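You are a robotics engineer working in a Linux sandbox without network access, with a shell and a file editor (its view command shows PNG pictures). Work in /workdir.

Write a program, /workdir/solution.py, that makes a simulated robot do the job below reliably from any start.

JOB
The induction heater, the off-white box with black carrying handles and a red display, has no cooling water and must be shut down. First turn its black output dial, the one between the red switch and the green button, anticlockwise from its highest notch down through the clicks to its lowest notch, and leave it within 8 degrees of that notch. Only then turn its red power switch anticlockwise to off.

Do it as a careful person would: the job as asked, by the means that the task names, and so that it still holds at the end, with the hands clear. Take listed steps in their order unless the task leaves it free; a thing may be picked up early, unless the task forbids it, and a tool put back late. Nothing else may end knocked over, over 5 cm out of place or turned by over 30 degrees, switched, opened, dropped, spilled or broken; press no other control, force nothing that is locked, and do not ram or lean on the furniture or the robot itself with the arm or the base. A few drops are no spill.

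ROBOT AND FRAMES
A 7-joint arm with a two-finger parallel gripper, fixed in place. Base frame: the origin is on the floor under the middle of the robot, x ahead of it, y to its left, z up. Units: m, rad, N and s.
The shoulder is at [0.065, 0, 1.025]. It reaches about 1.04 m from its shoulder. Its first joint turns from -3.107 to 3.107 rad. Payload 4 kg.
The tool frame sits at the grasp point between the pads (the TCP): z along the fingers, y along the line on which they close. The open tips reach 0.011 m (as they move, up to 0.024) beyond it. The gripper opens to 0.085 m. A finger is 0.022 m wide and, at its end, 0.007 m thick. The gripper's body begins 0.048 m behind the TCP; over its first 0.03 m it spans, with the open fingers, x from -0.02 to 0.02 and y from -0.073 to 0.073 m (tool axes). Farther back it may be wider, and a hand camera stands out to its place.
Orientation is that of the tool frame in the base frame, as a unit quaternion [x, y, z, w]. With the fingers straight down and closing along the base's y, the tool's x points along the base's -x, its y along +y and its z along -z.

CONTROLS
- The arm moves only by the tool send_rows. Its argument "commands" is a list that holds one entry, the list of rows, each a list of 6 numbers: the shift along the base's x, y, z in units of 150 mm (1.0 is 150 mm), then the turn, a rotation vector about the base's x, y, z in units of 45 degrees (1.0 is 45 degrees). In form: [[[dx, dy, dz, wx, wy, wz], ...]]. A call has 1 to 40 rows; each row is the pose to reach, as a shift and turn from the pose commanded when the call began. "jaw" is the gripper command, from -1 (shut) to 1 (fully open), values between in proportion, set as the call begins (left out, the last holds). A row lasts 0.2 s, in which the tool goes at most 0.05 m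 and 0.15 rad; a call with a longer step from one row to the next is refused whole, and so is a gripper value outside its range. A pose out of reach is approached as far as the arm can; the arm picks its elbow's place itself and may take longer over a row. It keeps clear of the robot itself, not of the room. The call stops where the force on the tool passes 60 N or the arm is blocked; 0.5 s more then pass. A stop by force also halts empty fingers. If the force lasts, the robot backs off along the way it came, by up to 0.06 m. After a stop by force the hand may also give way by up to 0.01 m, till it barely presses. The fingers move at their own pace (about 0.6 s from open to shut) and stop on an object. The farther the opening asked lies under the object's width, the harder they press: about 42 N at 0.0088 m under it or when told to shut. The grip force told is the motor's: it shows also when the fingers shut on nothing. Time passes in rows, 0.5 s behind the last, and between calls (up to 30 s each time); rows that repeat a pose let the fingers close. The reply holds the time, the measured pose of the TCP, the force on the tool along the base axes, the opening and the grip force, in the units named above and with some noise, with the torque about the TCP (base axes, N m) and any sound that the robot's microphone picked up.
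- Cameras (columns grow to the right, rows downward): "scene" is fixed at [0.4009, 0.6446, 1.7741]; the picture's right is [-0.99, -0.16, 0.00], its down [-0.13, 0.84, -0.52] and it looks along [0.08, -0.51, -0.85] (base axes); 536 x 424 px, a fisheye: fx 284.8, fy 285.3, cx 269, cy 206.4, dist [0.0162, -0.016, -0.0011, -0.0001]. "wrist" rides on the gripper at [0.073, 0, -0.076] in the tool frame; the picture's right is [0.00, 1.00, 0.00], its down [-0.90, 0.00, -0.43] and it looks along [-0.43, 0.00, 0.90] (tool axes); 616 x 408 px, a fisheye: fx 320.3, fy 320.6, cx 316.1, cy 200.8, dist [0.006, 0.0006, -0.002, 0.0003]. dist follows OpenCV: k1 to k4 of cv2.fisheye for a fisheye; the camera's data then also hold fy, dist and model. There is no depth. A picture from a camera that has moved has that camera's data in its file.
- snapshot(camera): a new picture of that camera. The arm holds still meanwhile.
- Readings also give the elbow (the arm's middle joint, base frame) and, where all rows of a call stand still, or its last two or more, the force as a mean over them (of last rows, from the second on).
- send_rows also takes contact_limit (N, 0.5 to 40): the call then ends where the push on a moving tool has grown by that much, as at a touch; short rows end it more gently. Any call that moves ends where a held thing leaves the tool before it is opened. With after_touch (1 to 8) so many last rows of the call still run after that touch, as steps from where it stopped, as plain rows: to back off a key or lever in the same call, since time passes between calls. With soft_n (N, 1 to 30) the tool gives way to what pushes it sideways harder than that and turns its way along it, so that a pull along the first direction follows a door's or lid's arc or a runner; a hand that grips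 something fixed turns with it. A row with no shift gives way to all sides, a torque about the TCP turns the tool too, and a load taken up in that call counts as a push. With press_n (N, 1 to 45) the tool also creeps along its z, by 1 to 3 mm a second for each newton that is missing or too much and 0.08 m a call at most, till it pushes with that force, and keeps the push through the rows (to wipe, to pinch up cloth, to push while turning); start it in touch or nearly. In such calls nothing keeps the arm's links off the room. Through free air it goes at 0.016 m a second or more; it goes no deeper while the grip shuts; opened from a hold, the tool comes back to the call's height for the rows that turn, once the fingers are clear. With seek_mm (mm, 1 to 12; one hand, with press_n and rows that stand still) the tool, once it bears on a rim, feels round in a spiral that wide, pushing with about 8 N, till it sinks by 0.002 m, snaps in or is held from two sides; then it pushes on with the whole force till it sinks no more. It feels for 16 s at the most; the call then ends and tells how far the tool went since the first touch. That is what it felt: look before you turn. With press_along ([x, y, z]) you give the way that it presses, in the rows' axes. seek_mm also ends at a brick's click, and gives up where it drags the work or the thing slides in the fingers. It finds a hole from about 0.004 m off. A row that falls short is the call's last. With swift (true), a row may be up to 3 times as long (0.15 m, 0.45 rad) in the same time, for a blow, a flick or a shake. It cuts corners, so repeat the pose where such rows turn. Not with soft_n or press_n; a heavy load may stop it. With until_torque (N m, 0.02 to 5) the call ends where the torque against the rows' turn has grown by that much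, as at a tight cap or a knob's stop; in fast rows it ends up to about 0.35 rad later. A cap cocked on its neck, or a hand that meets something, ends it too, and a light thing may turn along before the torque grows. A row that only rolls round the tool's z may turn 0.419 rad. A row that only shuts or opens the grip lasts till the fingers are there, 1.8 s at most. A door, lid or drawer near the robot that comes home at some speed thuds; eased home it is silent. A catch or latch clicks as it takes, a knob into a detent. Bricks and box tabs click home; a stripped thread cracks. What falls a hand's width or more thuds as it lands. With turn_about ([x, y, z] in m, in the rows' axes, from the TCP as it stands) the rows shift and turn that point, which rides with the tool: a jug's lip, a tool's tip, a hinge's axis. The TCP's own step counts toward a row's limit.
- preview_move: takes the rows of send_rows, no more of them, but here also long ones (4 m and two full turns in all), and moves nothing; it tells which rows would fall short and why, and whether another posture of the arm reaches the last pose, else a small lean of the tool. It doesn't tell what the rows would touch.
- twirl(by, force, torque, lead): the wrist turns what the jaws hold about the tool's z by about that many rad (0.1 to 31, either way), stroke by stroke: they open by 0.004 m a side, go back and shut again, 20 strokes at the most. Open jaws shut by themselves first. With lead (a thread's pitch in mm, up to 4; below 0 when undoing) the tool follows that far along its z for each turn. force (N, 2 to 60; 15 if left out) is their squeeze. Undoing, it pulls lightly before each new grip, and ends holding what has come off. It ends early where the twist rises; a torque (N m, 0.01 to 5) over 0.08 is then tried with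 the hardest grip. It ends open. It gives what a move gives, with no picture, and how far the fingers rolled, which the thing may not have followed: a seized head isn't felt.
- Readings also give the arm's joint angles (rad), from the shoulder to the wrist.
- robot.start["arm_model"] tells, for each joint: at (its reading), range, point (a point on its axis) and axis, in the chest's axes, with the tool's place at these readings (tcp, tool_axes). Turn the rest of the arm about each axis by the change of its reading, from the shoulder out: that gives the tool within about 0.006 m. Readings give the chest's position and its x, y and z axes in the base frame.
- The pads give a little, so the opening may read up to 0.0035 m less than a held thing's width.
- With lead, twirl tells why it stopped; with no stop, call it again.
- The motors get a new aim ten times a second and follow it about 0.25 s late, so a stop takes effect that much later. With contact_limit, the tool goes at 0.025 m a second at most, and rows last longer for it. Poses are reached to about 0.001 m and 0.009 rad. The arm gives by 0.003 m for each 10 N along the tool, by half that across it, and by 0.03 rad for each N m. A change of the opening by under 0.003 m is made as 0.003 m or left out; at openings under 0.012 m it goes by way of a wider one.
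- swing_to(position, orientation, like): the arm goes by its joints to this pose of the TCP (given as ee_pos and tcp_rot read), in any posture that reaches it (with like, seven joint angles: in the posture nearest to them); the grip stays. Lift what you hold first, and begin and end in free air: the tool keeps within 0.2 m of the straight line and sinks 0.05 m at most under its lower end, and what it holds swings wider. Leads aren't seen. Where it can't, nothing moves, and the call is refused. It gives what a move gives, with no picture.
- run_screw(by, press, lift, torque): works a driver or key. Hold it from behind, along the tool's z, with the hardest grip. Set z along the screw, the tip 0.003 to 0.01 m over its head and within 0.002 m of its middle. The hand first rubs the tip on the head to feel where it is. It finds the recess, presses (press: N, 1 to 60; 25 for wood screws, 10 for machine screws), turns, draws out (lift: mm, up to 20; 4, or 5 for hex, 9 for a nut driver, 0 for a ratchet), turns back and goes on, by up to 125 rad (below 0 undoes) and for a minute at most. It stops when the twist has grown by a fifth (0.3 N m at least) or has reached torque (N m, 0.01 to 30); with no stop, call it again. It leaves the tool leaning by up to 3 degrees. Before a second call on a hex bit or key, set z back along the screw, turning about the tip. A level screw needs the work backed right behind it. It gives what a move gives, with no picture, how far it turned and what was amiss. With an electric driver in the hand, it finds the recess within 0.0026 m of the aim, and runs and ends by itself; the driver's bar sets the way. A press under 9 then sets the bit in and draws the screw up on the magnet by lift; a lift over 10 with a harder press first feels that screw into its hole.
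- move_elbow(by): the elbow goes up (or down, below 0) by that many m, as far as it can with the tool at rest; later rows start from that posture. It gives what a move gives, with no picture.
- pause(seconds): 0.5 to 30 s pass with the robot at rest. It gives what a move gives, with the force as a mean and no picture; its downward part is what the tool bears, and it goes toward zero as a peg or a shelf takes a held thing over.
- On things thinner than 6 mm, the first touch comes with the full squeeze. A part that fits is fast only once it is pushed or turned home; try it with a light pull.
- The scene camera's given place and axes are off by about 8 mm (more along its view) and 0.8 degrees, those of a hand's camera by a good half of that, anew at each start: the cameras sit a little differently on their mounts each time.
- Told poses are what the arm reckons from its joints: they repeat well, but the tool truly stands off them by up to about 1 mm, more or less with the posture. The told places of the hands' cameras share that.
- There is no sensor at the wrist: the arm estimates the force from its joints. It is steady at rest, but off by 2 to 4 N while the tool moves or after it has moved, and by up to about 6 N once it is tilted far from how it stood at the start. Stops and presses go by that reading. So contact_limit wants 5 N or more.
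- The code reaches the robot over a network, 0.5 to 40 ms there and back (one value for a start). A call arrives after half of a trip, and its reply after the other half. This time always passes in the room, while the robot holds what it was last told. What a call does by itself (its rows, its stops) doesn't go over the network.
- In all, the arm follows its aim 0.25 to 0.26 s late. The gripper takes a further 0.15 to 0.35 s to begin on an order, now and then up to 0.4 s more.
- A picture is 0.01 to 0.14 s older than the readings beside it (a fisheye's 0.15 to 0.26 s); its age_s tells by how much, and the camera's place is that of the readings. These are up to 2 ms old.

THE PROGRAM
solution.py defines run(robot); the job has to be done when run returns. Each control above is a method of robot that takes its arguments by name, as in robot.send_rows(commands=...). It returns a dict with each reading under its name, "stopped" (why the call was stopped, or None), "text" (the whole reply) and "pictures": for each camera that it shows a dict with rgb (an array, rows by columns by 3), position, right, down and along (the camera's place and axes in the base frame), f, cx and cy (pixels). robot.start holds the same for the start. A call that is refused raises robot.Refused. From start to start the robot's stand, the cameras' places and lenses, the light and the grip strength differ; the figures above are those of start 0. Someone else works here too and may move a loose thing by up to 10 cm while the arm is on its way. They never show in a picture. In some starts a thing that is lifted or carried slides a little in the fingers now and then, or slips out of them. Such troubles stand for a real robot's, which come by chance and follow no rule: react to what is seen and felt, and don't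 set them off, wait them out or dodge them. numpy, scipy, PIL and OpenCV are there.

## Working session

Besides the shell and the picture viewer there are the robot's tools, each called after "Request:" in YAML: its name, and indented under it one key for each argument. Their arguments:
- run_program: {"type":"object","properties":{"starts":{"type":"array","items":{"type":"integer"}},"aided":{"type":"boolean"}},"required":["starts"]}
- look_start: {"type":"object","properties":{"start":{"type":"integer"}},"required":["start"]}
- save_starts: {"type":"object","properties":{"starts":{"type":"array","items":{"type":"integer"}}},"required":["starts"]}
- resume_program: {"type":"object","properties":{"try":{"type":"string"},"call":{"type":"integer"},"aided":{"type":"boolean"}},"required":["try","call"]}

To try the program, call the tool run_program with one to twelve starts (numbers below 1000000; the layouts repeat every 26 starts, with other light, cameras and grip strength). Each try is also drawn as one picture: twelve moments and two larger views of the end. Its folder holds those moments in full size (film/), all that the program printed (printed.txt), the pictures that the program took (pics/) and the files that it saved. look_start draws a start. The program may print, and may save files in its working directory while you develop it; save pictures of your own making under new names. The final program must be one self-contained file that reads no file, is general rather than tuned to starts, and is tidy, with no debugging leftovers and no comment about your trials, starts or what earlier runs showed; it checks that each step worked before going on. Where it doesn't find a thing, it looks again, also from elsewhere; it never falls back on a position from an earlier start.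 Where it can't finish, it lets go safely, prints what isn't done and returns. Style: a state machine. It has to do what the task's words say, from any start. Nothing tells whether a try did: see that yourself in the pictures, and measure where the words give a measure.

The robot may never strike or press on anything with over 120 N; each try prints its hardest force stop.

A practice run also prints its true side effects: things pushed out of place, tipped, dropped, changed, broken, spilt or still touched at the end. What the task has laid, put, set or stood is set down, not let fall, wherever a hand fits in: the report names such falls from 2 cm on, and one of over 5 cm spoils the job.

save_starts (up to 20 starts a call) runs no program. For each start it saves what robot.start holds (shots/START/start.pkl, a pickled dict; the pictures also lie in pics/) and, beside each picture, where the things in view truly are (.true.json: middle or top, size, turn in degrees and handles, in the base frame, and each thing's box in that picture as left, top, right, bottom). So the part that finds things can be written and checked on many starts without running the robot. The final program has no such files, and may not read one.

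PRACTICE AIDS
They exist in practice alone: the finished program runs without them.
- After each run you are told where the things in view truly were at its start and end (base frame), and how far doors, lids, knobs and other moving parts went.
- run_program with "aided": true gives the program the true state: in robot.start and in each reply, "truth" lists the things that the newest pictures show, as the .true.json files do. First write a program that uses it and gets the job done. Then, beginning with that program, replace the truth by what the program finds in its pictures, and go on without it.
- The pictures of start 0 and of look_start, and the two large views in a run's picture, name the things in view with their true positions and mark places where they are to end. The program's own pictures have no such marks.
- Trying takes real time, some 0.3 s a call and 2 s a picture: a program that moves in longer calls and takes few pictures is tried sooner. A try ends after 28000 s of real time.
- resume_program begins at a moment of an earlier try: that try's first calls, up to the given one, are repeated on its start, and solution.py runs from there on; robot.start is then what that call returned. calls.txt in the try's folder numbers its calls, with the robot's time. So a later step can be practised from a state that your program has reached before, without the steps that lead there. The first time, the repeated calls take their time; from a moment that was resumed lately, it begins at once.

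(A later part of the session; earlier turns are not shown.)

Request:
run_program:
  starts: [5201,5202,5205,5206,5210,5212,5213,5214,5215,5217,5218,5221]

```text
start 5201: the program ran to its end; ended at 73 s after 32 calls; force stops 0; side effects: none; picture: runs/012_start5201/film.png
truly, at the start (base frame, m): induction heater output dial middle [0.622, 0.637, 1.123], turned to 120.0 degrees (shut 0.0, open 120.0); induction heater power switch middle [0.566, 0.637, 1.123], turned to 90.0 degrees (shut 0.0, open 90.0)
truly, at the end (base frame, m): induction heater output dial middle [0.622, 0.637, 1.123], turned to 0.0 degrees (shut 0.0, open 120.0); induction heater power switch middle [0.566, 0.637, 1.123], turned to -0.0 degrees (shut 0.0, open 90.0); induction heater start button middle [0.678, 0.644, 1.123], slid to -0.0 (shut 0.0, open 0.004); induction heater air switch middle [0.734, 0.637, 1.123], turned to 0.0 degrees (shut 0.0, open 90.0)
truly, parts that move: induction heater output dial turns from 0 (shut) to 120 (open) degrees: 120 at the start, 0 to 120 on the way, 0 at the end; induction heater power switch turns from 0 (shut) to 90 (open) degrees: 90 at the start, -0 to 90 on the way, -0 at the end; induction heater start button slides from 0 (shut) to 4 (open) mm: -0 at the start, -0 to -0 on the way, -0 at the end; induction heater air switch turns from 0 (shut) to 90 (open) degrees: 0 at the start, 0 to 0 on the way, 0 at the end
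panel found, dial's foot at [0.6225 0.6485 1.1229]
dial at 59.4 deg, switch at 44.9 deg, display lit
dial at -59.0 deg, switch at 45.9 deg, display lit
turning the power switch ended early: stopped in row 26: the torque grew by the amount asked; the commanded pose is now the measured one
dial at -59.6 deg, switch at -45.0 deg, display dark
done: the output dial is at its lowest notch and the power switch is off

start 5202: the program ran to its end; ended at 75 s after 35 calls; force stops 0; side effects: none; picture: runs/012_start5202/film.png
truly, at the start (base frame, m): induction heater output dial middle [0.622, 0.587, 1.123], turned to 120.0 degrees (shut 0.0, open 120.0); induction heater power switch middle [0.566, 0.587, 1.123], turned to 90.0 degrees (shut 0.0, open 90.0)
truly, at the end (base frame, m): induction heater output dial middle [0.622, 0.587, 1.123], turned to 0.1 degrees (shut 0.0, open 120.0); induction heater power switch middle [0.566, 0.587, 1.123], turned to -0.0 degrees (shut 0.0, open 90.0); induction heater start button middle [0.678, 0.594, 1.123], slid to -0.0 (shut 0.0, open 0.004); induction heater air switch middle [0.734, 0.587, 1.123], turned to 0.0 degrees (shut 0.0, open 90.0)
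truly, parts that move: induction heater output dial turns from 0 (shut) to 120 (open) degrees: 120 at the start, -0 to 120 on the way, 0.1 at the end; induction heater power switch turns from 0 (shut) to 90 (open) degrees: 90 at the start, -0 to 90 on the way, -0 at the end; induction heater air switch turns from 0 (shut) to 90 (open) degrees: 0 at the start, 0 to 0 on the way, 0 at the end; induction heater start button slides from 0 (shut) to 4 (open) mm: -0 at the start, -0 to -0 on the way, -0 at the end
panel found, dial's foot at [0.6221 0.5987 1.1232]
dial at 61.5 deg, switch at 45.4 deg, display lit
dial at -59.8 deg, switch at 45.6 deg, display lit
dial at -59.9 deg, switch at -44.7 deg, display dark
done: the output dial is at its lowest notch and the power switch is off

start 5205: the program ran to its end; ended at 75 s after 35 calls; force stops 0; side effects: none; picture: runs/012_start5205/film.png
truly, at the start (base frame, m): induction heater output dial middle [0.636, -0.572, 1.123], turned to 120.0 degrees (shut 0.0, open 120.0); induction heater power switch middle [0.637, -0.516, 1.123], turned to 90.0 degrees (shut 0.0, open 90.0)
truly, at the end (base frame, m): induction heater output dial middle [0.636, -0.572, 1.123], turned to 0.2 degrees (shut 0.0, open 120.0); induction heater power switch middle [0.637, -0.516, 1.123], turned to -0.0 degrees (shut 0.0, open 90.0); induction heater start button middle [0.644, -0.628, 1.123], slid to -0.0 (shut 0.0, open 0.004); induction heater air switch middle [0.637, -0.684, 1.123], turned to 0.0 degrees (shut 0.0, open 90.0)
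truly, parts that move: induction heater output dial turns from 0 (shut) to 120 (open) degrees: 120 at the start, -0 to 120 on the way, 0.2 at the end; induction heater power switch turns from 0 (shut) to 90 (open) degrees: 90 at the start, -0 to 90 on the way, -0 at the end; induction heater start button slides from 0 (shut) to 4 (open) mm: -0 at the start, -0 to -0 on the way, -0 at the end; induction heater air switch turns from 0 (shut) to 90 (open) degrees: 0 at the start, 0 to 0 on the way, 0 at the end
panel found, dial's foot at [ 0.6487 -0.5719  1.1237]
dial at 59.6 deg, switch at 44.1 deg, display lit
dial at -59.5 deg, switch at 43.9 deg, display lit
dial at -60.0 deg, switch at -45.0 deg, display dark
done: the output dial is at its lowest notch and the power switch is off

start 5206: the program ran to its end; ended at 76 s after 35 calls; force stops 0; side effects: none; picture: runs/012_start5206/film.png
truly, at the start (base frame, m): induction heater output dial middle [0.572, 0.637, 1.123], turned to 120.0 degrees (shut 0.0, open 120.0); induction heater power switch middle [0.516, 0.637, 1.123], turned to 90.0 degrees (shut 0.0, open 90.0)
truly, at the end (base frame, m): induction heater output dial middle [0.572, 0.637, 1.123], turned to -0.0 degrees (shut 0.0, open 120.0); induction heater power switch middle [0.516, 0.637, 1.123], turned to -0.0 degrees (shut 0.0, open 90.0); induction heater start button middle [0.628, 0.644, 1.123], slid to -0.0 (shut 0.0, open 0.004); induction heater air switch middle [0.684, 0.637, 1.123], turned to 0.0 degrees (shut 0.0, open 90.0)
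truly, parts that move: induction heater output dial turns from 0 (shut) to 120 (open) degrees: 120 at the start, 0 to 120 on the way, -0 at the end; induction heater power switch turns from 0 (shut) to 90 (open) degrees: 90 at the start, -0 to 90 on the way, -0 at the end; induction heater start button slides from 0 (shut) to 4 (open) mm: -0 at the start, -0 to -0 on the way, -0 at the end; induction heater air switch turns from 0 (shut) to 90 (open) degrees: 0 at the start, 0 to 0 on the way, 0 at the end
panel found, dial's foot at [0.5725 0.6466 1.1236]
dial at 59.6 deg, switch at 45.2 deg, display lit
dial at -59.9 deg, switch at 45.9 deg, display lit
dial at -59.5 deg, switch at -46.1 deg, display dark
done: the output dial is at its lowest notch and the power switch is off

start 5210: the program ran to its end; ended at 71 s after 32 calls; force stops 0; side effects: none; picture: runs/012_start5210/film.png
truly, at the start (base frame, m): induction heater output dial middle [0.622, 0.637, 1.123], turned to 120.0 degrees (shut 0.0, open 120.0); induction heater power switch middle [0.566, 0.637, 1.123], turned to 90.0 degrees (shut 0.0, open 90.0)
truly, at the end (base frame, m): induction heater output dial middle [0.622, 0.637, 1.123], turned to -0.0 degrees (shut 0.0, open 120.0); induction heater power switch middle [0.566, 0.637, 1.123], turned to -0.0 degrees (shut 0.0, open 90.0); induction heater start button middle [0.678, 0.644, 1.123], slid to -0.0 (shut 0.0, open 0.004); induction heater air switch middle [0.734, 0.637, 1.123], turned to 0.0 degrees (shut 0.0, open 90.0)
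truly, parts that move: induction heater output dial turns from 0 (shut) to 120 (open) degrees: 120 at the start, -0 to 120 on the way, -0 at the end; induction heater power switch turns from 0 (shut) to 90 (open) degrees: 90 at the start, -0 to 90 on the way, -0 at the end; induction heater start button slides from 0 (shut) to 4 (open) mm: -0 at the start, -0 to -0 on the way, -0 at the end; induction heater air switch turns from 0 (shut) to 90 (open) degrees: 0 at the start, 0 to 0 on the way, 0 at the end
panel found, dial's foot at [0.6227 0.6482 1.1235]
dial at 59.7 deg, switch at 45.5 deg, display lit
dial at -60.7 deg, switch at 45.0 deg, display lit
dial at -59.9 deg, switch at -44.9 deg, display dark
done: the output dial is at its lowest notch and the power switch is off

start 5212: the program ran to its end; ended at 72 s after 32 calls; force stops 0; side effects: none; picture: runs/012_start5212/film.png
truly, at the start (base frame, m): induction heater output dial middle [0.622, 0.637, 1.123], turned to 120.0 degrees (shut 0.0, open 120.0); induction heater power switch middle [0.566, 0.637, 1.123], turned to 90.0 degrees (shut 0.0, open 90.0)
truly, at the end (base frame, m): induction heater output dial middle [0.622, 0.637, 1.123], turned to 0.0 degrees (shut 0.0, open 120.0); induction heater power switch middle [0.566, 0.637, 1.123], turned to -0.0 degrees (shut 0.0, open 90.0); induction heater start button middle [0.678, 0.644, 1.123], slid to -0.0 (shut 0.0, open 0.004); induction heater air switch middle [0.734, 0.637, 1.123], turned to 0.0 degrees (shut 0.0, open 90.0)
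truly, parts that move: induction heater output dial turns from 0 (shut) to 120 (open) degrees: 120 at the start, -0 to 120 on the way, 0 at the end; induction heater power switch turns from 0 (shut) to 90 (open) degrees: 90 at the start, -0 to 90 on the way, -0 at the end; induction heater start button slides from 0 (shut) to 4 (open) mm: -0 at the start, -0 to -0 on the way, -0 at the end; induction heater air switch turns from 0 (shut) to 90 (open) degrees: 0 at the start, 0 to 0 on the way, 0 at the end
panel found, dial's foot at [0.6224 0.6488 1.1232]
dial at 60.3 deg, switch at 44.6 deg, display lit
dial at -60.1 deg, switch at 44.5 deg, display lit
dial at -59.7 deg, switch at -43.7 deg, display dark
done: the output dial is at its lowest notch and the power switch is off

start 5213: the program ran to its end; ended at 73 s after 33 calls; force stops 0; side effects: none; picture: runs/012_start5213/film.png
truly, at the start (base frame, m): induction heater output dial middle [0.622, 0.587, 1.123], turned to 120.0 degrees (shut 0.0, open 120.0); induction heater power switch middle [0.566, 0.587, 1.123], turned to 90.0 degrees (shut 0.0, open 90.0)
truly, at the end (base frame, m): induction heater output dial middle [0.622, 0.587, 1.123], turned to -0.0 degrees (shut 0.0, open 120.0); induction heater power switch middle [0.566, 0.587, 1.123], turned to -0.0 degrees (shut 0.0, open 90.0); induction heater start button middle [0.678, 0.594, 1.123], slid to -0.0 (shut 0.0, open 0.004); induction heater air switch middle [0.734, 0.587, 1.123], turned to 0.0 degrees (shut 0.0, open 90.0)
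truly, parts that move: induction heater output dial turns from 0 (shut) to 120 (open) degrees: 120 at the start, 0 to 120 on the way, -0 at the end; induction heater power switch turns from 0 (shut) to 90 (open) degrees: 90 at the start, -0 to 90 on the way, -0 at the end; induction heater start button slides from 0 (shut) to 4 (open) mm: -0 at the start, -0 to -0 on the way, -0 at the end; induction heater air switch turns from 0 (shut) to 90 (open) degrees: 0 at the start, 0 to 0 on the way, 0 at the end
panel found, dial's foot at [0.6214 0.5982 1.1234]
dial at 61.0 deg, switch at 44.5 deg, display lit
dial at -59.2 deg, switch at 44.1 deg, display lit
dial at -60.1 deg, switch at -45.2 deg, display dark
done: the output dial is at its lowest notch and the power switch is off

start 5214: the program ran to its end; ended at 72 s after 32 calls; force stops 0; side effects: none; picture: runs/012_start5214/film.png
truly, at the start (base frame, m): induction heater output dial middle [0.622, 0.587, 1.123], turned to 120.0 degrees (shut 0.0, open 120.0); induction heater power switch middle [0.566, 0.587, 1.123], turned to 90.0 degrees (shut 0.0, open 90.0)
truly, at the end (base frame, m): induction heater output dial middle [0.622, 0.587, 1.123], turned to 0.0 degrees (shut 0.0, open 120.0); induction heater power switch middle [0.566, 0.587, 1.123], turned to -0.0 degrees (shut 0.0, open 90.0); induction heater start button middle [0.678, 0.594, 1.123], slid to -0.0 (shut 0.0, open 0.004); induction heater air switch middle [0.734, 0.587, 1.123], turned to 0.0 degrees (shut 0.0, open 90.0)
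truly, parts that move: induction heater output dial turns from 0 (shut) to 120 (open) degrees: 120 at the start, -0 to 120 on the way, 0 at the end; induction heater power switch turns from 0 (shut) to 90 (open) degrees: 90 at the start, -0 to 90 on the way, -0 at the end; induction heater start button slides from 0 (shut) to 4 (open) mm: -0 at the start, -0 to -0 on the way, -0 at the end; induction heater air switch turns from 0 (shut) to 90 (open) degrees: 0 at the start, 0 to 0 on the way, 0 at the end
panel found, dial's foot at [0.6216 0.5982 1.1236]
dial at 60.7 deg, switch at 44.7 deg, display lit
dial at -60.1 deg, switch at 45.3 deg, display lit
turning the power switch ended early: stopped in row 26: the torque grew by the amount asked; the commanded pose is now the measured one
dial at -59.9 deg, switch at -44.5 deg, display dark
done: the output dial is at its lowest notch and the power switch is off

start 5215: the program ran to its end; ended at 72 s after 32 calls; force stops 0; side effects: none; picture: runs/012_start5215/film.png
truly, at the start (base frame, m): induction heater output dial middle [0.622, 0.587, 1.123], turned to 120.0 degrees (shut 0.0, open 120.0); induction heater power switch middle [0.566, 0.587, 1.123], turned to 90.0 degrees (shut 0.0, open 90.0)
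truly, at the end (base frame, m): induction heater output dial middle [0.622, 0.587, 1.123], turned to 0.1 degrees (shut 0.0, open 120.0); induction heater power switch middle [0.566, 0.587, 1.123], turned to -0.0 degrees (shut 0.0, open 90.0); induction heater start button middle [0.678, 0.594, 1.123], slid to -0.0 (shut 0.0, open 0.004); induction heater air switch middle [0.734, 0.587, 1.123], turned to 0.0 degrees (shut 0.0, open 90.0)
truly, parts that move: induction heater output dial turns from 0 (shut) to 120 (open) degrees: 120 at the start, -0 to 120 on the way, 0.1 at the end; induction heater power switch turns from 0 (shut) to 90 (open) degrees: 90 at the start, -0 to 90 on the way, -0 at the end; induction heater start button slides from 0 (shut) to 4 (open) mm: -0 at the start, -0 to -0 on the way, -0 at the end; induction heater air switch turns from 0 (shut) to 90 (open) degrees: 0 at the start, 0 to 0 on the way, 0 at the end
panel found, dial's foot at [0.6236 0.5983 1.1234]
dial at 59.1 deg, switch at 44.6 deg, display lit
dial at -59.9 deg, switch at 45.1 deg, display lit
dial at -58.9 deg, switch at -44.9 deg, display dark
done: the output dial is at its lowest notch and the power switch is off

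start 5217: the program ran to its end; ended at 72 s after 32 calls; force stops 0; side effects: none; picture: runs/012_start5217/film.png
truly, at the start (base frame, m): induction heater output dial middle [0.622, 0.587, 1.123], turned to 120.0 degrees (shut 0.0, open 120.0)
truly, at the end (base frame, m): induction heater output dial middle [0.622, 0.587, 1.123], turned to 0.0 degrees (shut 0.0, open 120.0); induction heater power switch middle [0.566, 0.587, 1.123], turned to -0.0 degrees (shut 0.0, open 90.0); induction heater start button middle [0.678, 0.594, 1.123], slid to -0.0 (shut 0.0, open 0.004); induction heater air switch middle [0.734, 0.587, 1.123], turned to 0.0 degrees (shut 0.0, open 90.0)
truly, parts that move: induction heater output dial turns from 0 (shut) to 120 (open) degrees: 120 at the start, 0 to 120 on the way, 0 at the end; induction heater air switch turns from 0 (shut) to 90 (open) degrees: 0 at the start, 0 to 0 on the way, 0 at the end; induction heater power switch turns from 0 (shut) to 90 (open) degrees: 90 at the start, -0 to 90 on the way, -0 at the end; induction heater start button slides from 0 (shut) to 4 (open) mm: -0 at the start, -0 to -0 on the way, -0 at the end
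panel found, dial's foot at [0.6217 0.5976 1.1231]
dial at 58.9 deg, switch at 45.2 deg, display lit
dial at -59.3 deg, switch at 45.6 deg, display lit
dial at -60.5 deg, switch at -45.9 deg, display dark
done: the output dial is at its lowest notch and the power switch is off

start 5218: the program ran to its end; ended at 72 s after 32 calls; force stops 0; side effects: none; picture: runs/012_start5218/film.png
truly, at the start (base frame, m): induction heater output dial middle [0.636, -0.572, 1.123], turned to 120.0 degrees (shut 0.0, open 120.0); induction heater power switch middle [0.637, -0.516, 1.123], turned to 90.0 degrees (shut 0.0, open 90.0)
truly, at the end (base frame, m): induction heater output dial middle [0.636, -0.572, 1.123], turned to 0.0 degrees (shut 0.0, open 120.0); induction heater power switch middle [0.637, -0.516, 1.123], turned to -0.0 degrees (shut 0.0, open 90.0); induction heater start button middle [0.644, -0.628, 1.123], slid to -0.0 (shut 0.0, open 0.004); induction heater air switch middle [0.637, -0.684, 1.123], turned to 0.0 degrees (shut 0.0, open 90.0)
truly, parts that move: induction heater output dial turns from 0 (shut) to 120 (open) degrees: 120 at the start, -0 to 120 on the way, 0 at the end; induction heater power switch turns from 0 (shut) to 90 (open) degrees: 90 at the start, -0 to 90 on the way, -0 at the end; induction heater start button slides from 0 (shut) to 4 (open) mm: -0 at the start, -0 to -0 on the way, -0 at the end; induction heater air switch turns from 0 (shut) to 90 (open) degrees: 0 at the start, 0 to 0 on the way, 0 at the end
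panel found, dial's foot at [ 0.6482 -0.5726  1.1232]
dial at 60.0 deg, switch at 45.1 deg, display lit
dial at -60.4 deg, switch at 45.7 deg, display lit
dial at -59.8 deg, switch at -44.1 deg, display dark
done: the output dial is at its lowest notch and the power switch is off

start 5221: the program ran to its end; ended at 74 s after 35 calls; force stops 0; side effects: none; picture: runs/012_start5221/film.png
truly, at the start (base frame, m): induction heater output dial middle [0.622, 0.587, 1.123], turned to 120.0 degrees (shut 0.0, open 120.0); induction heater power switch middle [0.566, 0.587, 1.123], turned to 90.0 degrees (shut 0.0, open 90.0)
truly, at the end (base frame, m): induction heater output dial middle [0.622, 0.587, 1.123], turned to -0.0 degrees (shut 0.0, open 120.0); induction heater power switch middle [0.566, 0.587, 1.123], turned to -0.0 degrees (shut 0.0, open 90.0); induction heater start button middle [0.678, 0.594, 1.123], slid to -0.0 (shut 0.0, open 0.004); induction heater air switch middle [0.734, 0.587, 1.123], turned to 0.0 degrees (shut 0.0, open 90.0)
truly, parts that move: induction heater output dial turns from 0 (shut) to 120 (open) degrees: 120 at the start, 0 to 120 on the way, -0 at the end; induction heater power switch turns from 0 (shut) to 90 (open) degrees: 90 at the start, -0 to 90 on the way, -0 at the end; induction heater air switch turns from 0 (shut) to 90 (open) degrees: 0 at the start, 0 to 0 on the way, 0 at the end; induction heater start button slides from 0 (shut) to 4 (open) mm: -0 at the start, -0 to -0 on the way, -0 at the end
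panel found, dial's foot at [0.6229 0.5985 1.1228]
dial at 60.9 deg, switch at 44.0 deg, display lit
dial at -60.1 deg, switch at 44.8 deg, display lit
dial at -59.3 deg, switch at -44.4 deg, display dark
done: the output dial is at its lowest notch and the power switch is off
```

```bash
cd /workdir && cmp solution.py clean.py && wc -l solution.py && cat solution.py && ls runs | tail -15
```

```text
503 solution.py
"""Shut down the induction heater: output dial to its lowest notch, then power switch to off.

The hand camera finds the heater's front panel. Views from several sides give the panel's place
together with the error of the camera's mount. Each knob is then gripped on its axis and turned
by the angle that its pointer shows; the pointer is read again before the next step begins.

Panel coordinates: the origin lies on the face at the dial's axis, x runs to the right, y up, and
"out" is the height over the face. Knob angles and hand rolls are degrees clockwise from upright.
"""
import itertools
from dataclasses import dataclass

import cv2
import numpy as np
from scipy.ndimage import gaussian_filter1d, map_coordinates
from scipy.optimize import least_squares
from scipy.spatial.transform import Rotation

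UP = np.array([0.0, 0.0, 1.0])


@dataclass(frozen=True)
class Knob:
    name: str
    x: float            # place of its axis on the panel
    goal: float         # pointer angle to reach
    tolerance: float    # degrees
    is_bar: bool        # a bar is gripped across its pointer, a round knob at any roll
    widths: tuple       # least and most opening of a good grip
    opening: float      # clears this knob and its neighbours
    grip_out: float     # TCP over the face; keeps the finger tips off the collar and hub


# The heater's front panel.
DIAL = Knob("output dial", 0.0, -60.0, 4.0, False, (0.021, 0.033), 0.043, 0.030)
SWITCH = Knob("power switch", -0.056, -45.0, 5.0, True, (0.004, 0.015), 0.030, 0.034)
BUTTON_X, BUTTON_RADIUS, AIR_SWITCH_X = 0.056, 0.014, 0.112
COLLAR_RADIUS, KNOB_HEIGHT = 0.0188, 0.025
DISPLAY = (-0.0729, 0.0914, 0.0480, 0.0939)     # left, right, bottom, top
LAYOUT = (-0.080, 0.135, -0.026, 0.102)         # encloses the display and the controls

# Hand poses before the panel: x, y, out, then roll, pitch and yaw.
STAND_OFF = (-0.040, 0.0, 0.200, 0, 0, 0)
SURVEY_POSES = [STAND_OFF,
                (-0.050, -0.010, 0.110, 0, 0, -25),
                (-0.010, 0.025, 0.100, -90, 0, 0),
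                (-0.020, 0.000, 0.110, 40, 0, 0)]
READING_POSES = [(-0.025, -0.030, 0.090, 0, 15, 0),
                 (-0.010, -0.020, 0.100, 0, 5, 0),
                 (-0.040, -0.045, 0.110, 0, 20, -8)]
CLEAR_OUT = 0.070       # from here outward the fingers pass over all controls

# Folded postures (joints 2 to 7) in which the camera looks outward.
UPRIGHT = (-0.05, 0.0, 2.30, 0.0, -0.60, 0.0)
HIGH = (-0.20, 0.0, 2.10, 0.0, -0.15, 0.0)
LOW = (0.10, 0.0, 2.35, 0.0, -0.85, 0.0)
# Each sweep of the search: its postures in order of preference, and its headings.
SWEEPS = [((UPRIGHT, HIGH, LOW), np.radians(np.arange(-135, 136, 45))),
          ((HIGH, LOW, UPRIGHT), np.radians(np.arange(-120, 121, 30)))]

ROUND_GRIP_ROLL = 45.0  # the whole turn then stays within the wrist's range
OVERTURN = 2.0          # degrees that the pads and the arm give under the twist
TORQUE_LIMIT = 1.0      # N m; ends a turn
TOUCH_LIMIT = 10.0      # N; ends the approach to a knob
MAX_GRIPS = 4           # for each knob
MAX_FAULTS = 3


class Fault(Exception):
    """A step did not work."""


def wrap(degrees):
    return (degrees + 180.0) % 360.0 - 180.0


# ------------------------------------------------------------------ geometry

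class Camera:
    """A fisheye picture; mount holds a shift and a turn in the camera's own axes."""

    def __init__(self, picture, mount=(0.0,) * 6):
        axes = np.column_stack([picture["right"], picture["down"], picture["along"]])
        self.rgb = picture["rgb"]
        self.position = np.asarray(picture["position"]) + axes @ mount[:3]
        self.axes = axes @ Rotation.from_rotvec(mount[3:]).as_matrix()
        self.focal = np.array([picture["f"], picture["fy"]])
        self.centre = np.array([picture["cx"], picture["cy"]])
        self.lens = np.r_[np.asarray(picture["dist"])[::-1], 1.0]

    def project(self, points):
        local = (points - self.position) @ self.axes
        radius = np.linalg.norm(local[..., :2], axis=-1, keepdims=True) + 1e-12
        angle = np.arctan2(radius, local[..., 2:])
        bent = angle * np.polyval(self.lens, angle ** 2)
        return self.centre + self.focal * bent * local[..., :2] / radius

    def rays(self, pixels):
        offset = (pixels - self.centre) / self.focal
        bent = np.linalg.norm(offset, axis=-1, keepdims=True) + 1e-12
        angle = bent
        for _ in range(4):
            angle = bent / np.polyval(self.lens, angle ** 2)
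        return np.concatenate([offset / bent * np.sin(angle), np.cos(angle)], -1) @ self.axes.T


class Panel:
    """An upright face; pose holds its origin and the heading that points into it."""

    def __init__(self, pose):
        self.pose = np.asarray(pose, float)
        self.origin = self.pose[:3]
        self.inward = np.array([np.cos(pose[3]), np.sin(pose[3]), 0.0])
        self.axes = np.array([np.cross(self.inward, UP), UP])

    def point(self, xy, out=0.0):
        return self.origin + np.asarray(xy) @ self.axes - out * self.inward

    def height(self, point):
        return (self.origin - point) @ self.inward

    def locate(self, camera, pixels):
        rays = camera.rays(pixels)
        reach = self.height(camera.position) / (rays @ self.inward)
        return (camera.position + reach[:, None] * rays - self.origin) @ self.axes.T

    def flatten(self, camera, xy, out=0.0):
        pixels = camera.project(self.point(xy, out)).astype(np.float32)
        return cv2.remap(camera.rgb, pixels[..., 0], pixels[..., 1], cv2.INTER_LINEAR).astype(np.float32)

    def hand_pose(self, x, y, out, roll=0.0, pitch=0.0, yaw=0.0):
        facing = Rotation.from_matrix(np.column_stack([UP, self.axes[0], self.inward]))
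        return self.point((x, y), out), facing * Rotation.from_euler("XYZ", [yaw, pitch, roll], degrees=True)


def grid(box, step, margin=0.0):
    """Panel coordinates over a box; rows run along x."""
    xs = np.arange(box[0] - margin, box[1] + margin, step)
    ys = np.arange(box[2] - margin, box[3] + margin, step)
    return np.stack(np.meshgrid(xs, ys), -1)


def outline():
    """Points on the rims of the display and the collars, and their outward normals."""
    left, right, bottom, top = DISPLAY
    marks = []
    for x in np.linspace(left + 0.008, right - 0.008, 24):
        marks += [(x, bottom, 0, -1), (x, top, 0, 1)]
    for y in np.linspace(bottom + 0.007, top - 0.007, 10):
        marks += [(left, y, -1, 0), (right, y, 1, 0)]
    for x, angle in itertools.product((SWITCH.x, DIAL.x, AIR_SWITCH_X), np.arange(32) * np.pi / 16):
        cos, sin = np.cos(angle), np.sin(angle)
        marks.append((x + COLLAR_RADIUS * cos, COLLAR_RADIUS * sin, cos, sin))
    return np.hsplit(np.array(marks), 2)


RIM_POINTS, RIM_NORMALS = outline()


# ------------------------------------------------------------------ vision

def match_layout(camera, panel, margin=0.025, step=0.0015):
    """How well the picture shows the panel's dark parts on its pale face, and how far shifted."""
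    x, y = np.moveaxis(grid(LAYOUT, step), -1, 0)
    dark = (x > DISPLAY[0]) & (x < DISPLAY[1]) & (y > DISPLAY[2]) & (y < DISPLAY[3])
    dark |= np.hypot(x - BUTTON_X, y) < BUTTON_RADIUS
    for centre in (SWITCH.x, DIAL.x, AIR_SWITCH_X):
        dark |= np.hypot(x - centre, y) < COLLAR_RADIUS
    flat = panel.flatten(camera, grid(LAYOUT, step, margin))
    pale = np.maximum(2 * flat.min(-1) - flat.max(-1), 0)
    scores = cv2.matchTemplate(pale, (~dark).astype(np.float32), cv2.TM_CCOEFF_NORMED)
    _, score, _, place = cv2.minMaxLoc(scores)
    return score, np.array(place) * step - margin


def find_rims(camera, panel, reach, shift=0.0, step=0.0001):
    """Indices of the rim points with a dark-to-light edge within reach, and the edges' pixels."""
    offsets = np.arange(-reach, reach, step)
    lines = (RIM_POINTS + shift)[:, None] + offsets[:, None] * RIM_NORMALS[:, None]
    pixels = camera.project(panel.point(lines))
    profiles = map_coordinates(camera.rgb[..., 1].astype(float), [pixels[..., 1], pixels[..., 0]],
                               order=1, cval=np.nan)
    slopes = gaussian_filter1d(profiles, 5, axis=1, order=1)
    slopes[np.isnan(slopes).any(1)] = 0
    best, strength = slopes.argmax(1), slopes.max(1)
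    found = np.flatnonzero((strength > 0.3 * np.percentile(strength, 75))
                           & (best > 5) & (best < len(offsets) - 6))
    return found, pixels[found, best[found]]


def blobs(camera, mask):
    """The ray and the solid angle of each patch of the mask."""
    _, _, stats, centres = cv2.connectedComponentsWithStats(mask.astype(np.uint8))
    return [(camera.rays(centre), area / camera.focal.prod())
            for centre, area in zip(centres[1:], stats[1:, cv2.CC_STAT_AREA]) if area >= 15]


def guess_panels(camera):
    """Panels, best first, that would put a red patch at the switch and a green one at the button."""
    red, green, blue = np.moveaxis(cv2.GaussianBlur(camera.rgb, (0, 0), 0.8).astype(float), -1, 0)
    floor = 0.15 * np.percentile(green, 90)
    reds = blobs(camera, (red > 1.7 * np.maximum(green, blue)) & (red > floor))
    greens = blobs(camera, (green > 1.4 * red) & (green > 1.1 * blue) & (green > floor))
    guesses = []
    for (red_ray, red_size), (green_ray, green_size) in itertools.product(reds, greens):
        if max(red_ray[2], green_ray[2]) > -0.05:
            continue
        # Both lie at one height, a known distance apart.
        switch, button = red_ray / -red_ray[2], green_ray / -green_ray[2]
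        drop = (BUTTON_X - SWITCH.x) / (np.linalg.norm(button - switch) + 1e-9)
        switch, button = switch * drop, button * drop
        inward = np.cross(UP, button - switch) / (BUTTON_X - SWITCH.x)
        areas = np.array([red_size * switch @ switch, green_size * button @ button])
        if inward @ red_ray < 0.25 or areas.min() < 1e-4 or areas.max() > 2e-3:
            continue
        origin = camera.position + (switch + button) / 2 + inward * KNOB_HEIGHT / 3
        panel = Panel([*origin, np.arctan2(inward[1], inward[0])])
        guesses.append((match_layout(camera, panel)[0], panel))
    return [panel for _, panel in sorted(guesses, key=lambda guess: -guess[0])[:3]]


def read_pointer(camera, panel, knob, step=0.0002):
    """The angle of the white stroke on the knob's top, or None."""
    xy = grid((0, 0, 0, 0), step, 0.020)
    white = panel.flatten(camera, xy + (knob.x, 0), KNOB_HEIGHT).min(-1)
    # Only what is bright and narrow counts, so that the pale face behind the knob drops out.
    disc = cv2.getStructuringElement(cv2.MORPH_ELLIPSE, (int(0.006 / step) | 1,) * 2)
    narrow = cv2.morphologyEx(white, cv2.MORPH_TOPHAT, disc) * (np.linalg.norm(xy, axis=-1) < 0.0125)
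    count, labels = cv2.connectedComponents((narrow > 0.55 * np.percentile(narrow, 99.7)).astype(np.uint8))
    for label in range(1, count):
        patch = xy[labels == label]
        middle = patch.mean(0)
        if not (8e-6 < len(patch) * step ** 2 < 5e-5 and 0.005 < np.linalg.norm(middle) < 0.011):
            continue
        spread, directions = np.linalg.eigh(np.cov(patch.T))
        along = directions[:, 1] * np.sign(directions[:, 1] @ middle)
        angle, bearing = np.degrees(np.arctan2(*along)), np.degrees(np.arctan2(*middle))
        if spread[1] > 3 * spread[0] and abs(wrap(angle - bearing)) < 12:
            return angle
    return None


def display_is_lit(camera, panel):
    face = np.median(panel.flatten(camera, grid(LAYOUT, 0.002)).mean(-1))
    red, green, _ = np.moveaxis(panel.flatten(camera, grid(DISPLAY, 0.001, -0.008)), -1, 0)
    return np.mean((red > 0.6 * face) & (red > 1.3 * green)) > 0.05


class Survey:
    """The panel's pose and the camera's mount, fitted to the rims seen in all accepted pictures."""

    MOUNT_SPREAD = np.array([0.005, 0.005, 0.012, 0.01, 0.01, 0.01])
    RIM_SPREAD = 0.0005

    def __init__(self, panel):
        self.panel = panel
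        self.mount = np.zeros(6)
        self.views = []

    def camera(self, picture):
        return Camera(picture, self.mount)

    def add(self, picture):
        """Take the picture into the fit if it shows the panel; tell whether it does."""
        score, shift = match_layout(self.camera(picture), self.panel)
        if score < 0.5:
            return False
        values = np.r_[self.panel.pose, self.mount]
        for reach in (0.009, 0.005, 0.003):
            view = (picture, *find_rims(Camera(picture, values[4:]), Panel(values[:4]), reach, shift))
            views, shift = self.views + [view], 0.0
            values = least_squares(self._costs, values, x_scale=0.01, args=(views,), max_nfev=40).x
        for view in views:
            if np.sum(np.abs(self._misses(values, view)) < 0.001) < 0.45 * len(RIM_POINTS):
                return False
        self.panel, self.mount, self.views = Panel(values[:4]), values[4:], views
        return True

    @staticmethod
    def _misses(values, view):
        picture, found, pixels = view
        seen = Panel(values[:4]).locate(Camera(picture, values[4:]), pixels)
        return np.sum((seen - RIM_POINTS[found]) * RIM_NORMALS[found], axis=1)

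    def _costs(self, values, views):
        misses = np.concatenate([self._misses(values, view) for view in views]) / self.RIM_SPREAD
        robust = np.sign(misses) * np.sqrt(np.log1p(misses ** 2))
        return np.r_[0.4 * robust, values[4:] / self.MOUNT_SPREAD]


# ------------------------------------------------------------------ motion

class Arm:
    """The robot's controls in metres and rotations; keeps the newest readings."""

    SETTLE_ROWS = 2     # pictures lag behind the readings, so every move ends at rest

    def __init__(self, robot):
        self.robot = robot
        self.readings = robot.start

    @property
    def position(self):
        return np.array(self.readings["ee_pos"])

    @property
    def rotation(self):
        return Rotation.from_quat(self.readings["tcp_rot"])

    @property
    def heading(self):
        """The hand's bearing about the first joint."""
        offset = self.position - self.robot.start["chest position"] - self.robot.start["arm_model"]["point"][0]
        return np.arctan2(offset[1], offset[0])

    def picture(self):
        return self.robot.snapshot(camera="wrist")["pictures"]["wrist"]

    def send(self, shift, turn, stride=0.03, arc=0.12, **options):
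        count = int(max(np.linalg.norm(shift) / stride, np.linalg.norm(turn) / arc)) + 1
        count = min(count, 40 - self.SETTLE_ROWS)
        last = np.r_[np.divide(shift, 0.15), np.divide(turn, np.pi / 4)]
        rows = [(last * min(row / count, 1)).tolist() for row in range(1, count + 1 + self.SETTLE_ROWS)]
        self.readings = self.robot.send_rows(commands=[rows], **options)

    def move(self, position, rotation, **options):
        self.send(position - self.position, (rotation * self.rotation.inv()).as_rotvec(), **options)
        if self.readings["stopped"]:
            raise Fault(f"the hand was stopped: {self.readings['stopped']}")
        if np.linalg.norm(position - self.position) > 0.006 or (rotation * self.rotation.inv()).magnitude() > 0.06:
            raise Fault("the hand fell short of its pose")

    def set_opening(self, width):
        self.readings = self.robot.send_rows(commands=[[[0.0] * 6] * 5], jaw=width / 0.0425 - 1)
        return self.readings["width"]

    def pose_at(self, joints):
        model = self.robot.start["arm_model"]
        position, rotation = np.array(model["tcp"]), Rotation.from_matrix(np.transpose(model["tool_axes"]))
        for angle, at, point, axis in reversed(list(zip(joints, model["at"], model["point"], model["axis"]))):
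            turn = Rotation.from_rotvec(np.multiply(axis, angle - at))
            position, rotation = turn.apply(position - point) + point, turn * rotation
        return position + self.robot.start["chest position"], rotation

    def swing(self, joints):
        """Go to these joint angles; tell whether the robot found a way."""
        position, rotation = self.pose_at(joints)
        try:
            self.readings = self.robot.swing_to(position=position.tolist(),
                                                orientation=rotation.as_quat().tolist(), like=joints)
        except self.robot.Refused:
            return False
        if self.readings["stopped"]:
            raise Fault(f"the arm was stopped: {self.readings['stopped']}")
        return True

    def pan(self, heading, postures):
        """Bring the folded arm round to a heading in short swings; tell whether it got there."""
        begin = self.heading
        for angle in np.linspace(begin, heading, int(abs(heading - begin) / 0.9) + 2)[1:]:
            if not any(self.swing([float(angle), *posture]) for posture in postures):
                return False
        self.readings = self.robot.pause(seconds=0.5)
        return True


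# ------------------------------------------------------------------ the job

class Job:
    """A state machine: each state is a method that returns the next state, or None at the end."""

    def __init__(self, robot):
        self.robot = robot
        self.arm = Arm(robot)
        self.survey = None
        self.knob = DIAL            # the knob being worked on
        self.angle = None           # its pointer as last read
        self.left = [DIAL, SWITCH]  # knobs not yet seen at their goals
        self.grips = {DIAL: 0, SWITCH: 0}
        self.faults = 0

    def run(self):
        state = self.search
        while state:
            try:
                state = state()
            except (Fault, self.robot.Refused) as fault:
                print(f"{state.__name__}: {fault}")
                self.faults += 1
                if state == self.finish:
                    state = self.report
                else:
                    state = self.recover if self.faults <= MAX_FAULTS else self.finish

    def go(self, *pose, **options):
        self.arm.move(*self.survey.panel.hand_pose(*pose), **options)

    def let_go(self):
        """If the fingers are among the controls, open them and draw them straight out."""
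        panel = self.survey.panel
        if panel.height(self.arm.position) > CLEAR_OUT - 0.005:
            return
        if not any(self.arm.set_opening(self.knob.opening) > self.knob.opening - 0.005 for _ in range(3)):
            raise Fault("the fingers did not open")
        way_out = (panel.height(self.arm.position) - CLEAR_OUT) * panel.inward
        self.arm.move(self.arm.position + way_out, self.arm.rotation, stride=0.012)

    def search(self):
        """Look all round, nearest headings first, until a picture shows the panel."""
        self.survey = None
        for postures, headings in SWEEPS:
            for heading in headings[np.argsort(np.abs(headings - self.arm.heading))]:
                if not self.arm.pan(heading, postures):
                    continue
                picture = self.arm.picture()
                for survey in map(Survey, guess_panels(Camera(picture))):
                    if survey.add(picture):
                        self.survey = survey
                        return self.measure
        raise Fault("the heater's panel is not in sight")

    def measure(self):
        """View the panel with the hand rolled and tilted, which tells its place from the mount's error."""
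        for pose in SURVEY_POSES:
            self.go(*pose)
            if not any(self.survey.add(self.arm.picture()) for _ in range(2)):
                raise Fault("the panel is not where it was seen")
        print(f"panel found, dial's foot at {self.survey.panel.origin.round(4)}")
        return self.inspect

    def inspect(self):
        """Read both pointers and take up the first knob that is not at its goal."""
        for pose in READING_POSES:
            self.go(*pose)
            picture = self.arm.picture()
            if not self.survey.add(picture):
                continue
            camera, panel = self.survey.camera(picture), self.survey.panel
            angles = {knob: read_pointer(camera, panel, knob) for knob in (DIAL, SWITCH)}
            if None not in angles.values():
                break
        else:
            raise Fault("the pointers cannot be read")
        lit = display_is_lit(camera, panel)
        print(f"dial at {angles[DIAL]:.1f} deg, switch at {angles[SWITCH]:.1f} deg,",
              "display lit" if lit else "display dark")
        self.left = [knob for knob, angle in angles.items()
                     if abs(angle - knob.goal) > knob.tolerance or (knob is SWITCH and lit)]
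        if not self.left or self.grips[self.left[0]] >= MAX_GRIPS:
            return self.finish
        self.knob, self.angle = self.left[0], angles[self.left[0]]
        return self.grip

    def grip(self):
        """Slide the fingers over the knob along its axis and shut them; their opening confirms the hold."""
        knob = self.knob
        self.grips[knob] += 1
        roll = self.angle if knob.is_bar else ROUND_GRIP_ROLL
        self.go(knob.x, 0, CLEAR_OUT, roll)
        if abs(self.arm.set_opening(knob.opening) - knob.opening) > 0.005:
            raise Fault("the fingers did not take their opening")
        self.go(knob.x, 0, knob.grip_out, roll, stride=0.005, contact_limit=TOUCH_LIMIT)
        width = self.arm.set_opening(0.0)
        if not knob.widths[0] < width < knob.widths[1]:
            raise Fault(f"the fingers shut to {width:.4f} m, which is not the {knob.name}")
        return self.turn

    def turn(self):
        """Roll the hand about the knob's axis; a rising twist ends the turn, so nothing is forced."""
        sweep = self.knob.goal - self.angle - OVERTURN
        self.arm.send(np.zeros(3), np.radians(sweep) * self.survey.panel.inward, arc=0.07, until_torque=TORQUE_LIMIT)
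        if self.arm.readings["stopped"]:
            print(f"turning the {self.knob.name} ended early: {self.arm.readings['stopped']}")
        return self.release

    def release(self):
        self.let_go()
        return self.inspect

    def recover(self):
        """Get clear and begin again with a fresh look."""
        if self.survey:
            self.let_go()
            self.go(*STAND_OFF)
        return self.search

    def finish(self):
        """Take the hand clear, whether or not the job is done."""
        if self.survey:
            self.let_go()
            self.go(*STAND_OFF)
        return self.report

    def report(self):
        if self.left:
            print("not done: " + ", ".join(f"the {knob.name} is not confirmed at its goal" for knob in self.left))
        else:
            print("done: the output dial is at its lowest notch and the power switch is off")
        return None


def run(robot):
    Job(robot).run()
011_start1043
011_start1045
011_start1047
012_start5201
012_start5202
012_start5205
012_start5206
012_start5210
012_start5212
012_start5213
012_start5214
012_start5215
012_start5217
012_start5218
012_start5221
```

View /workdir/runs/012_start5205/film.png

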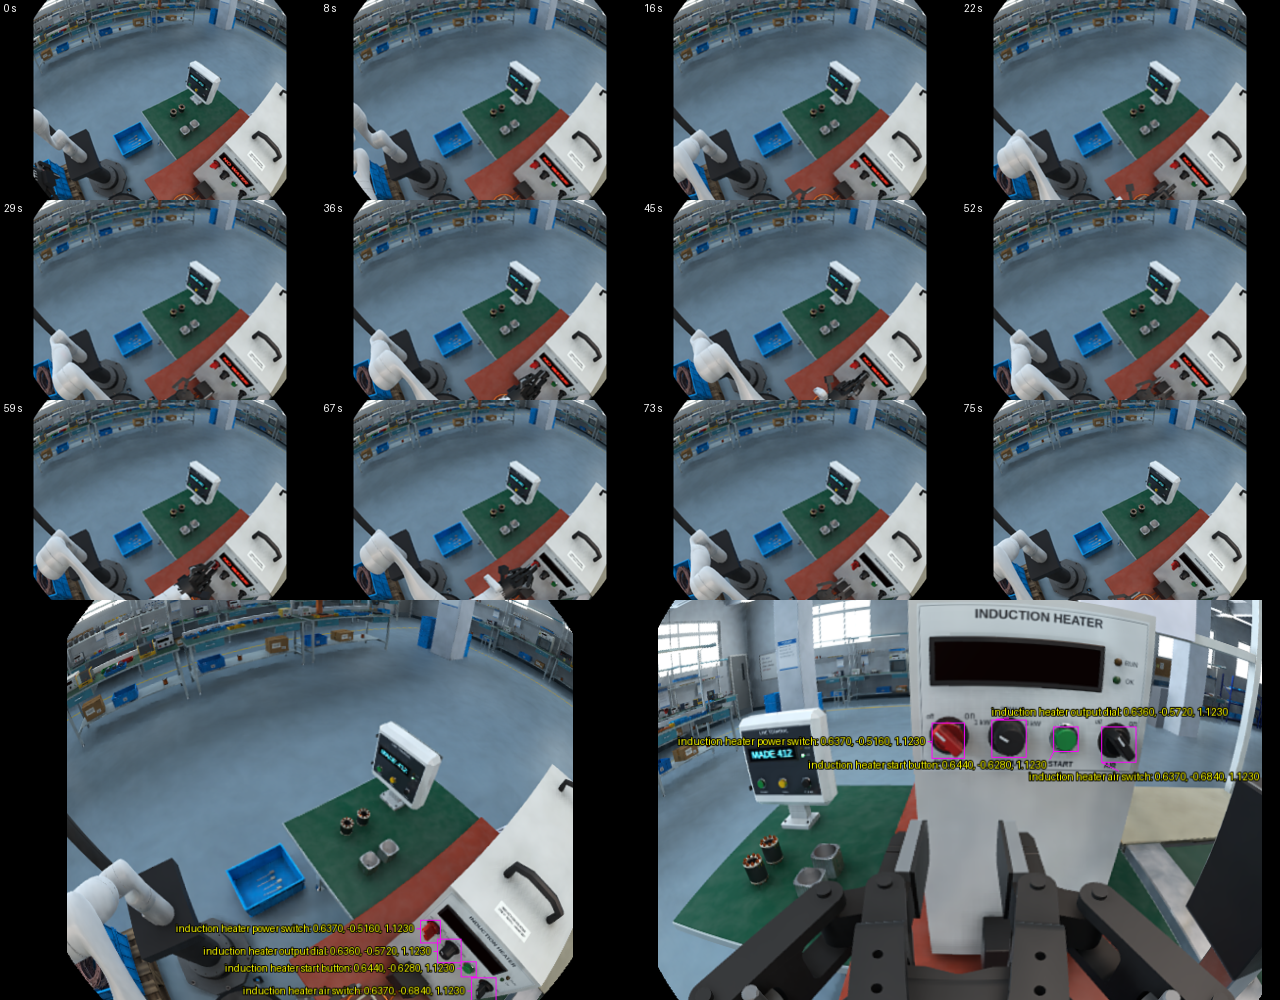

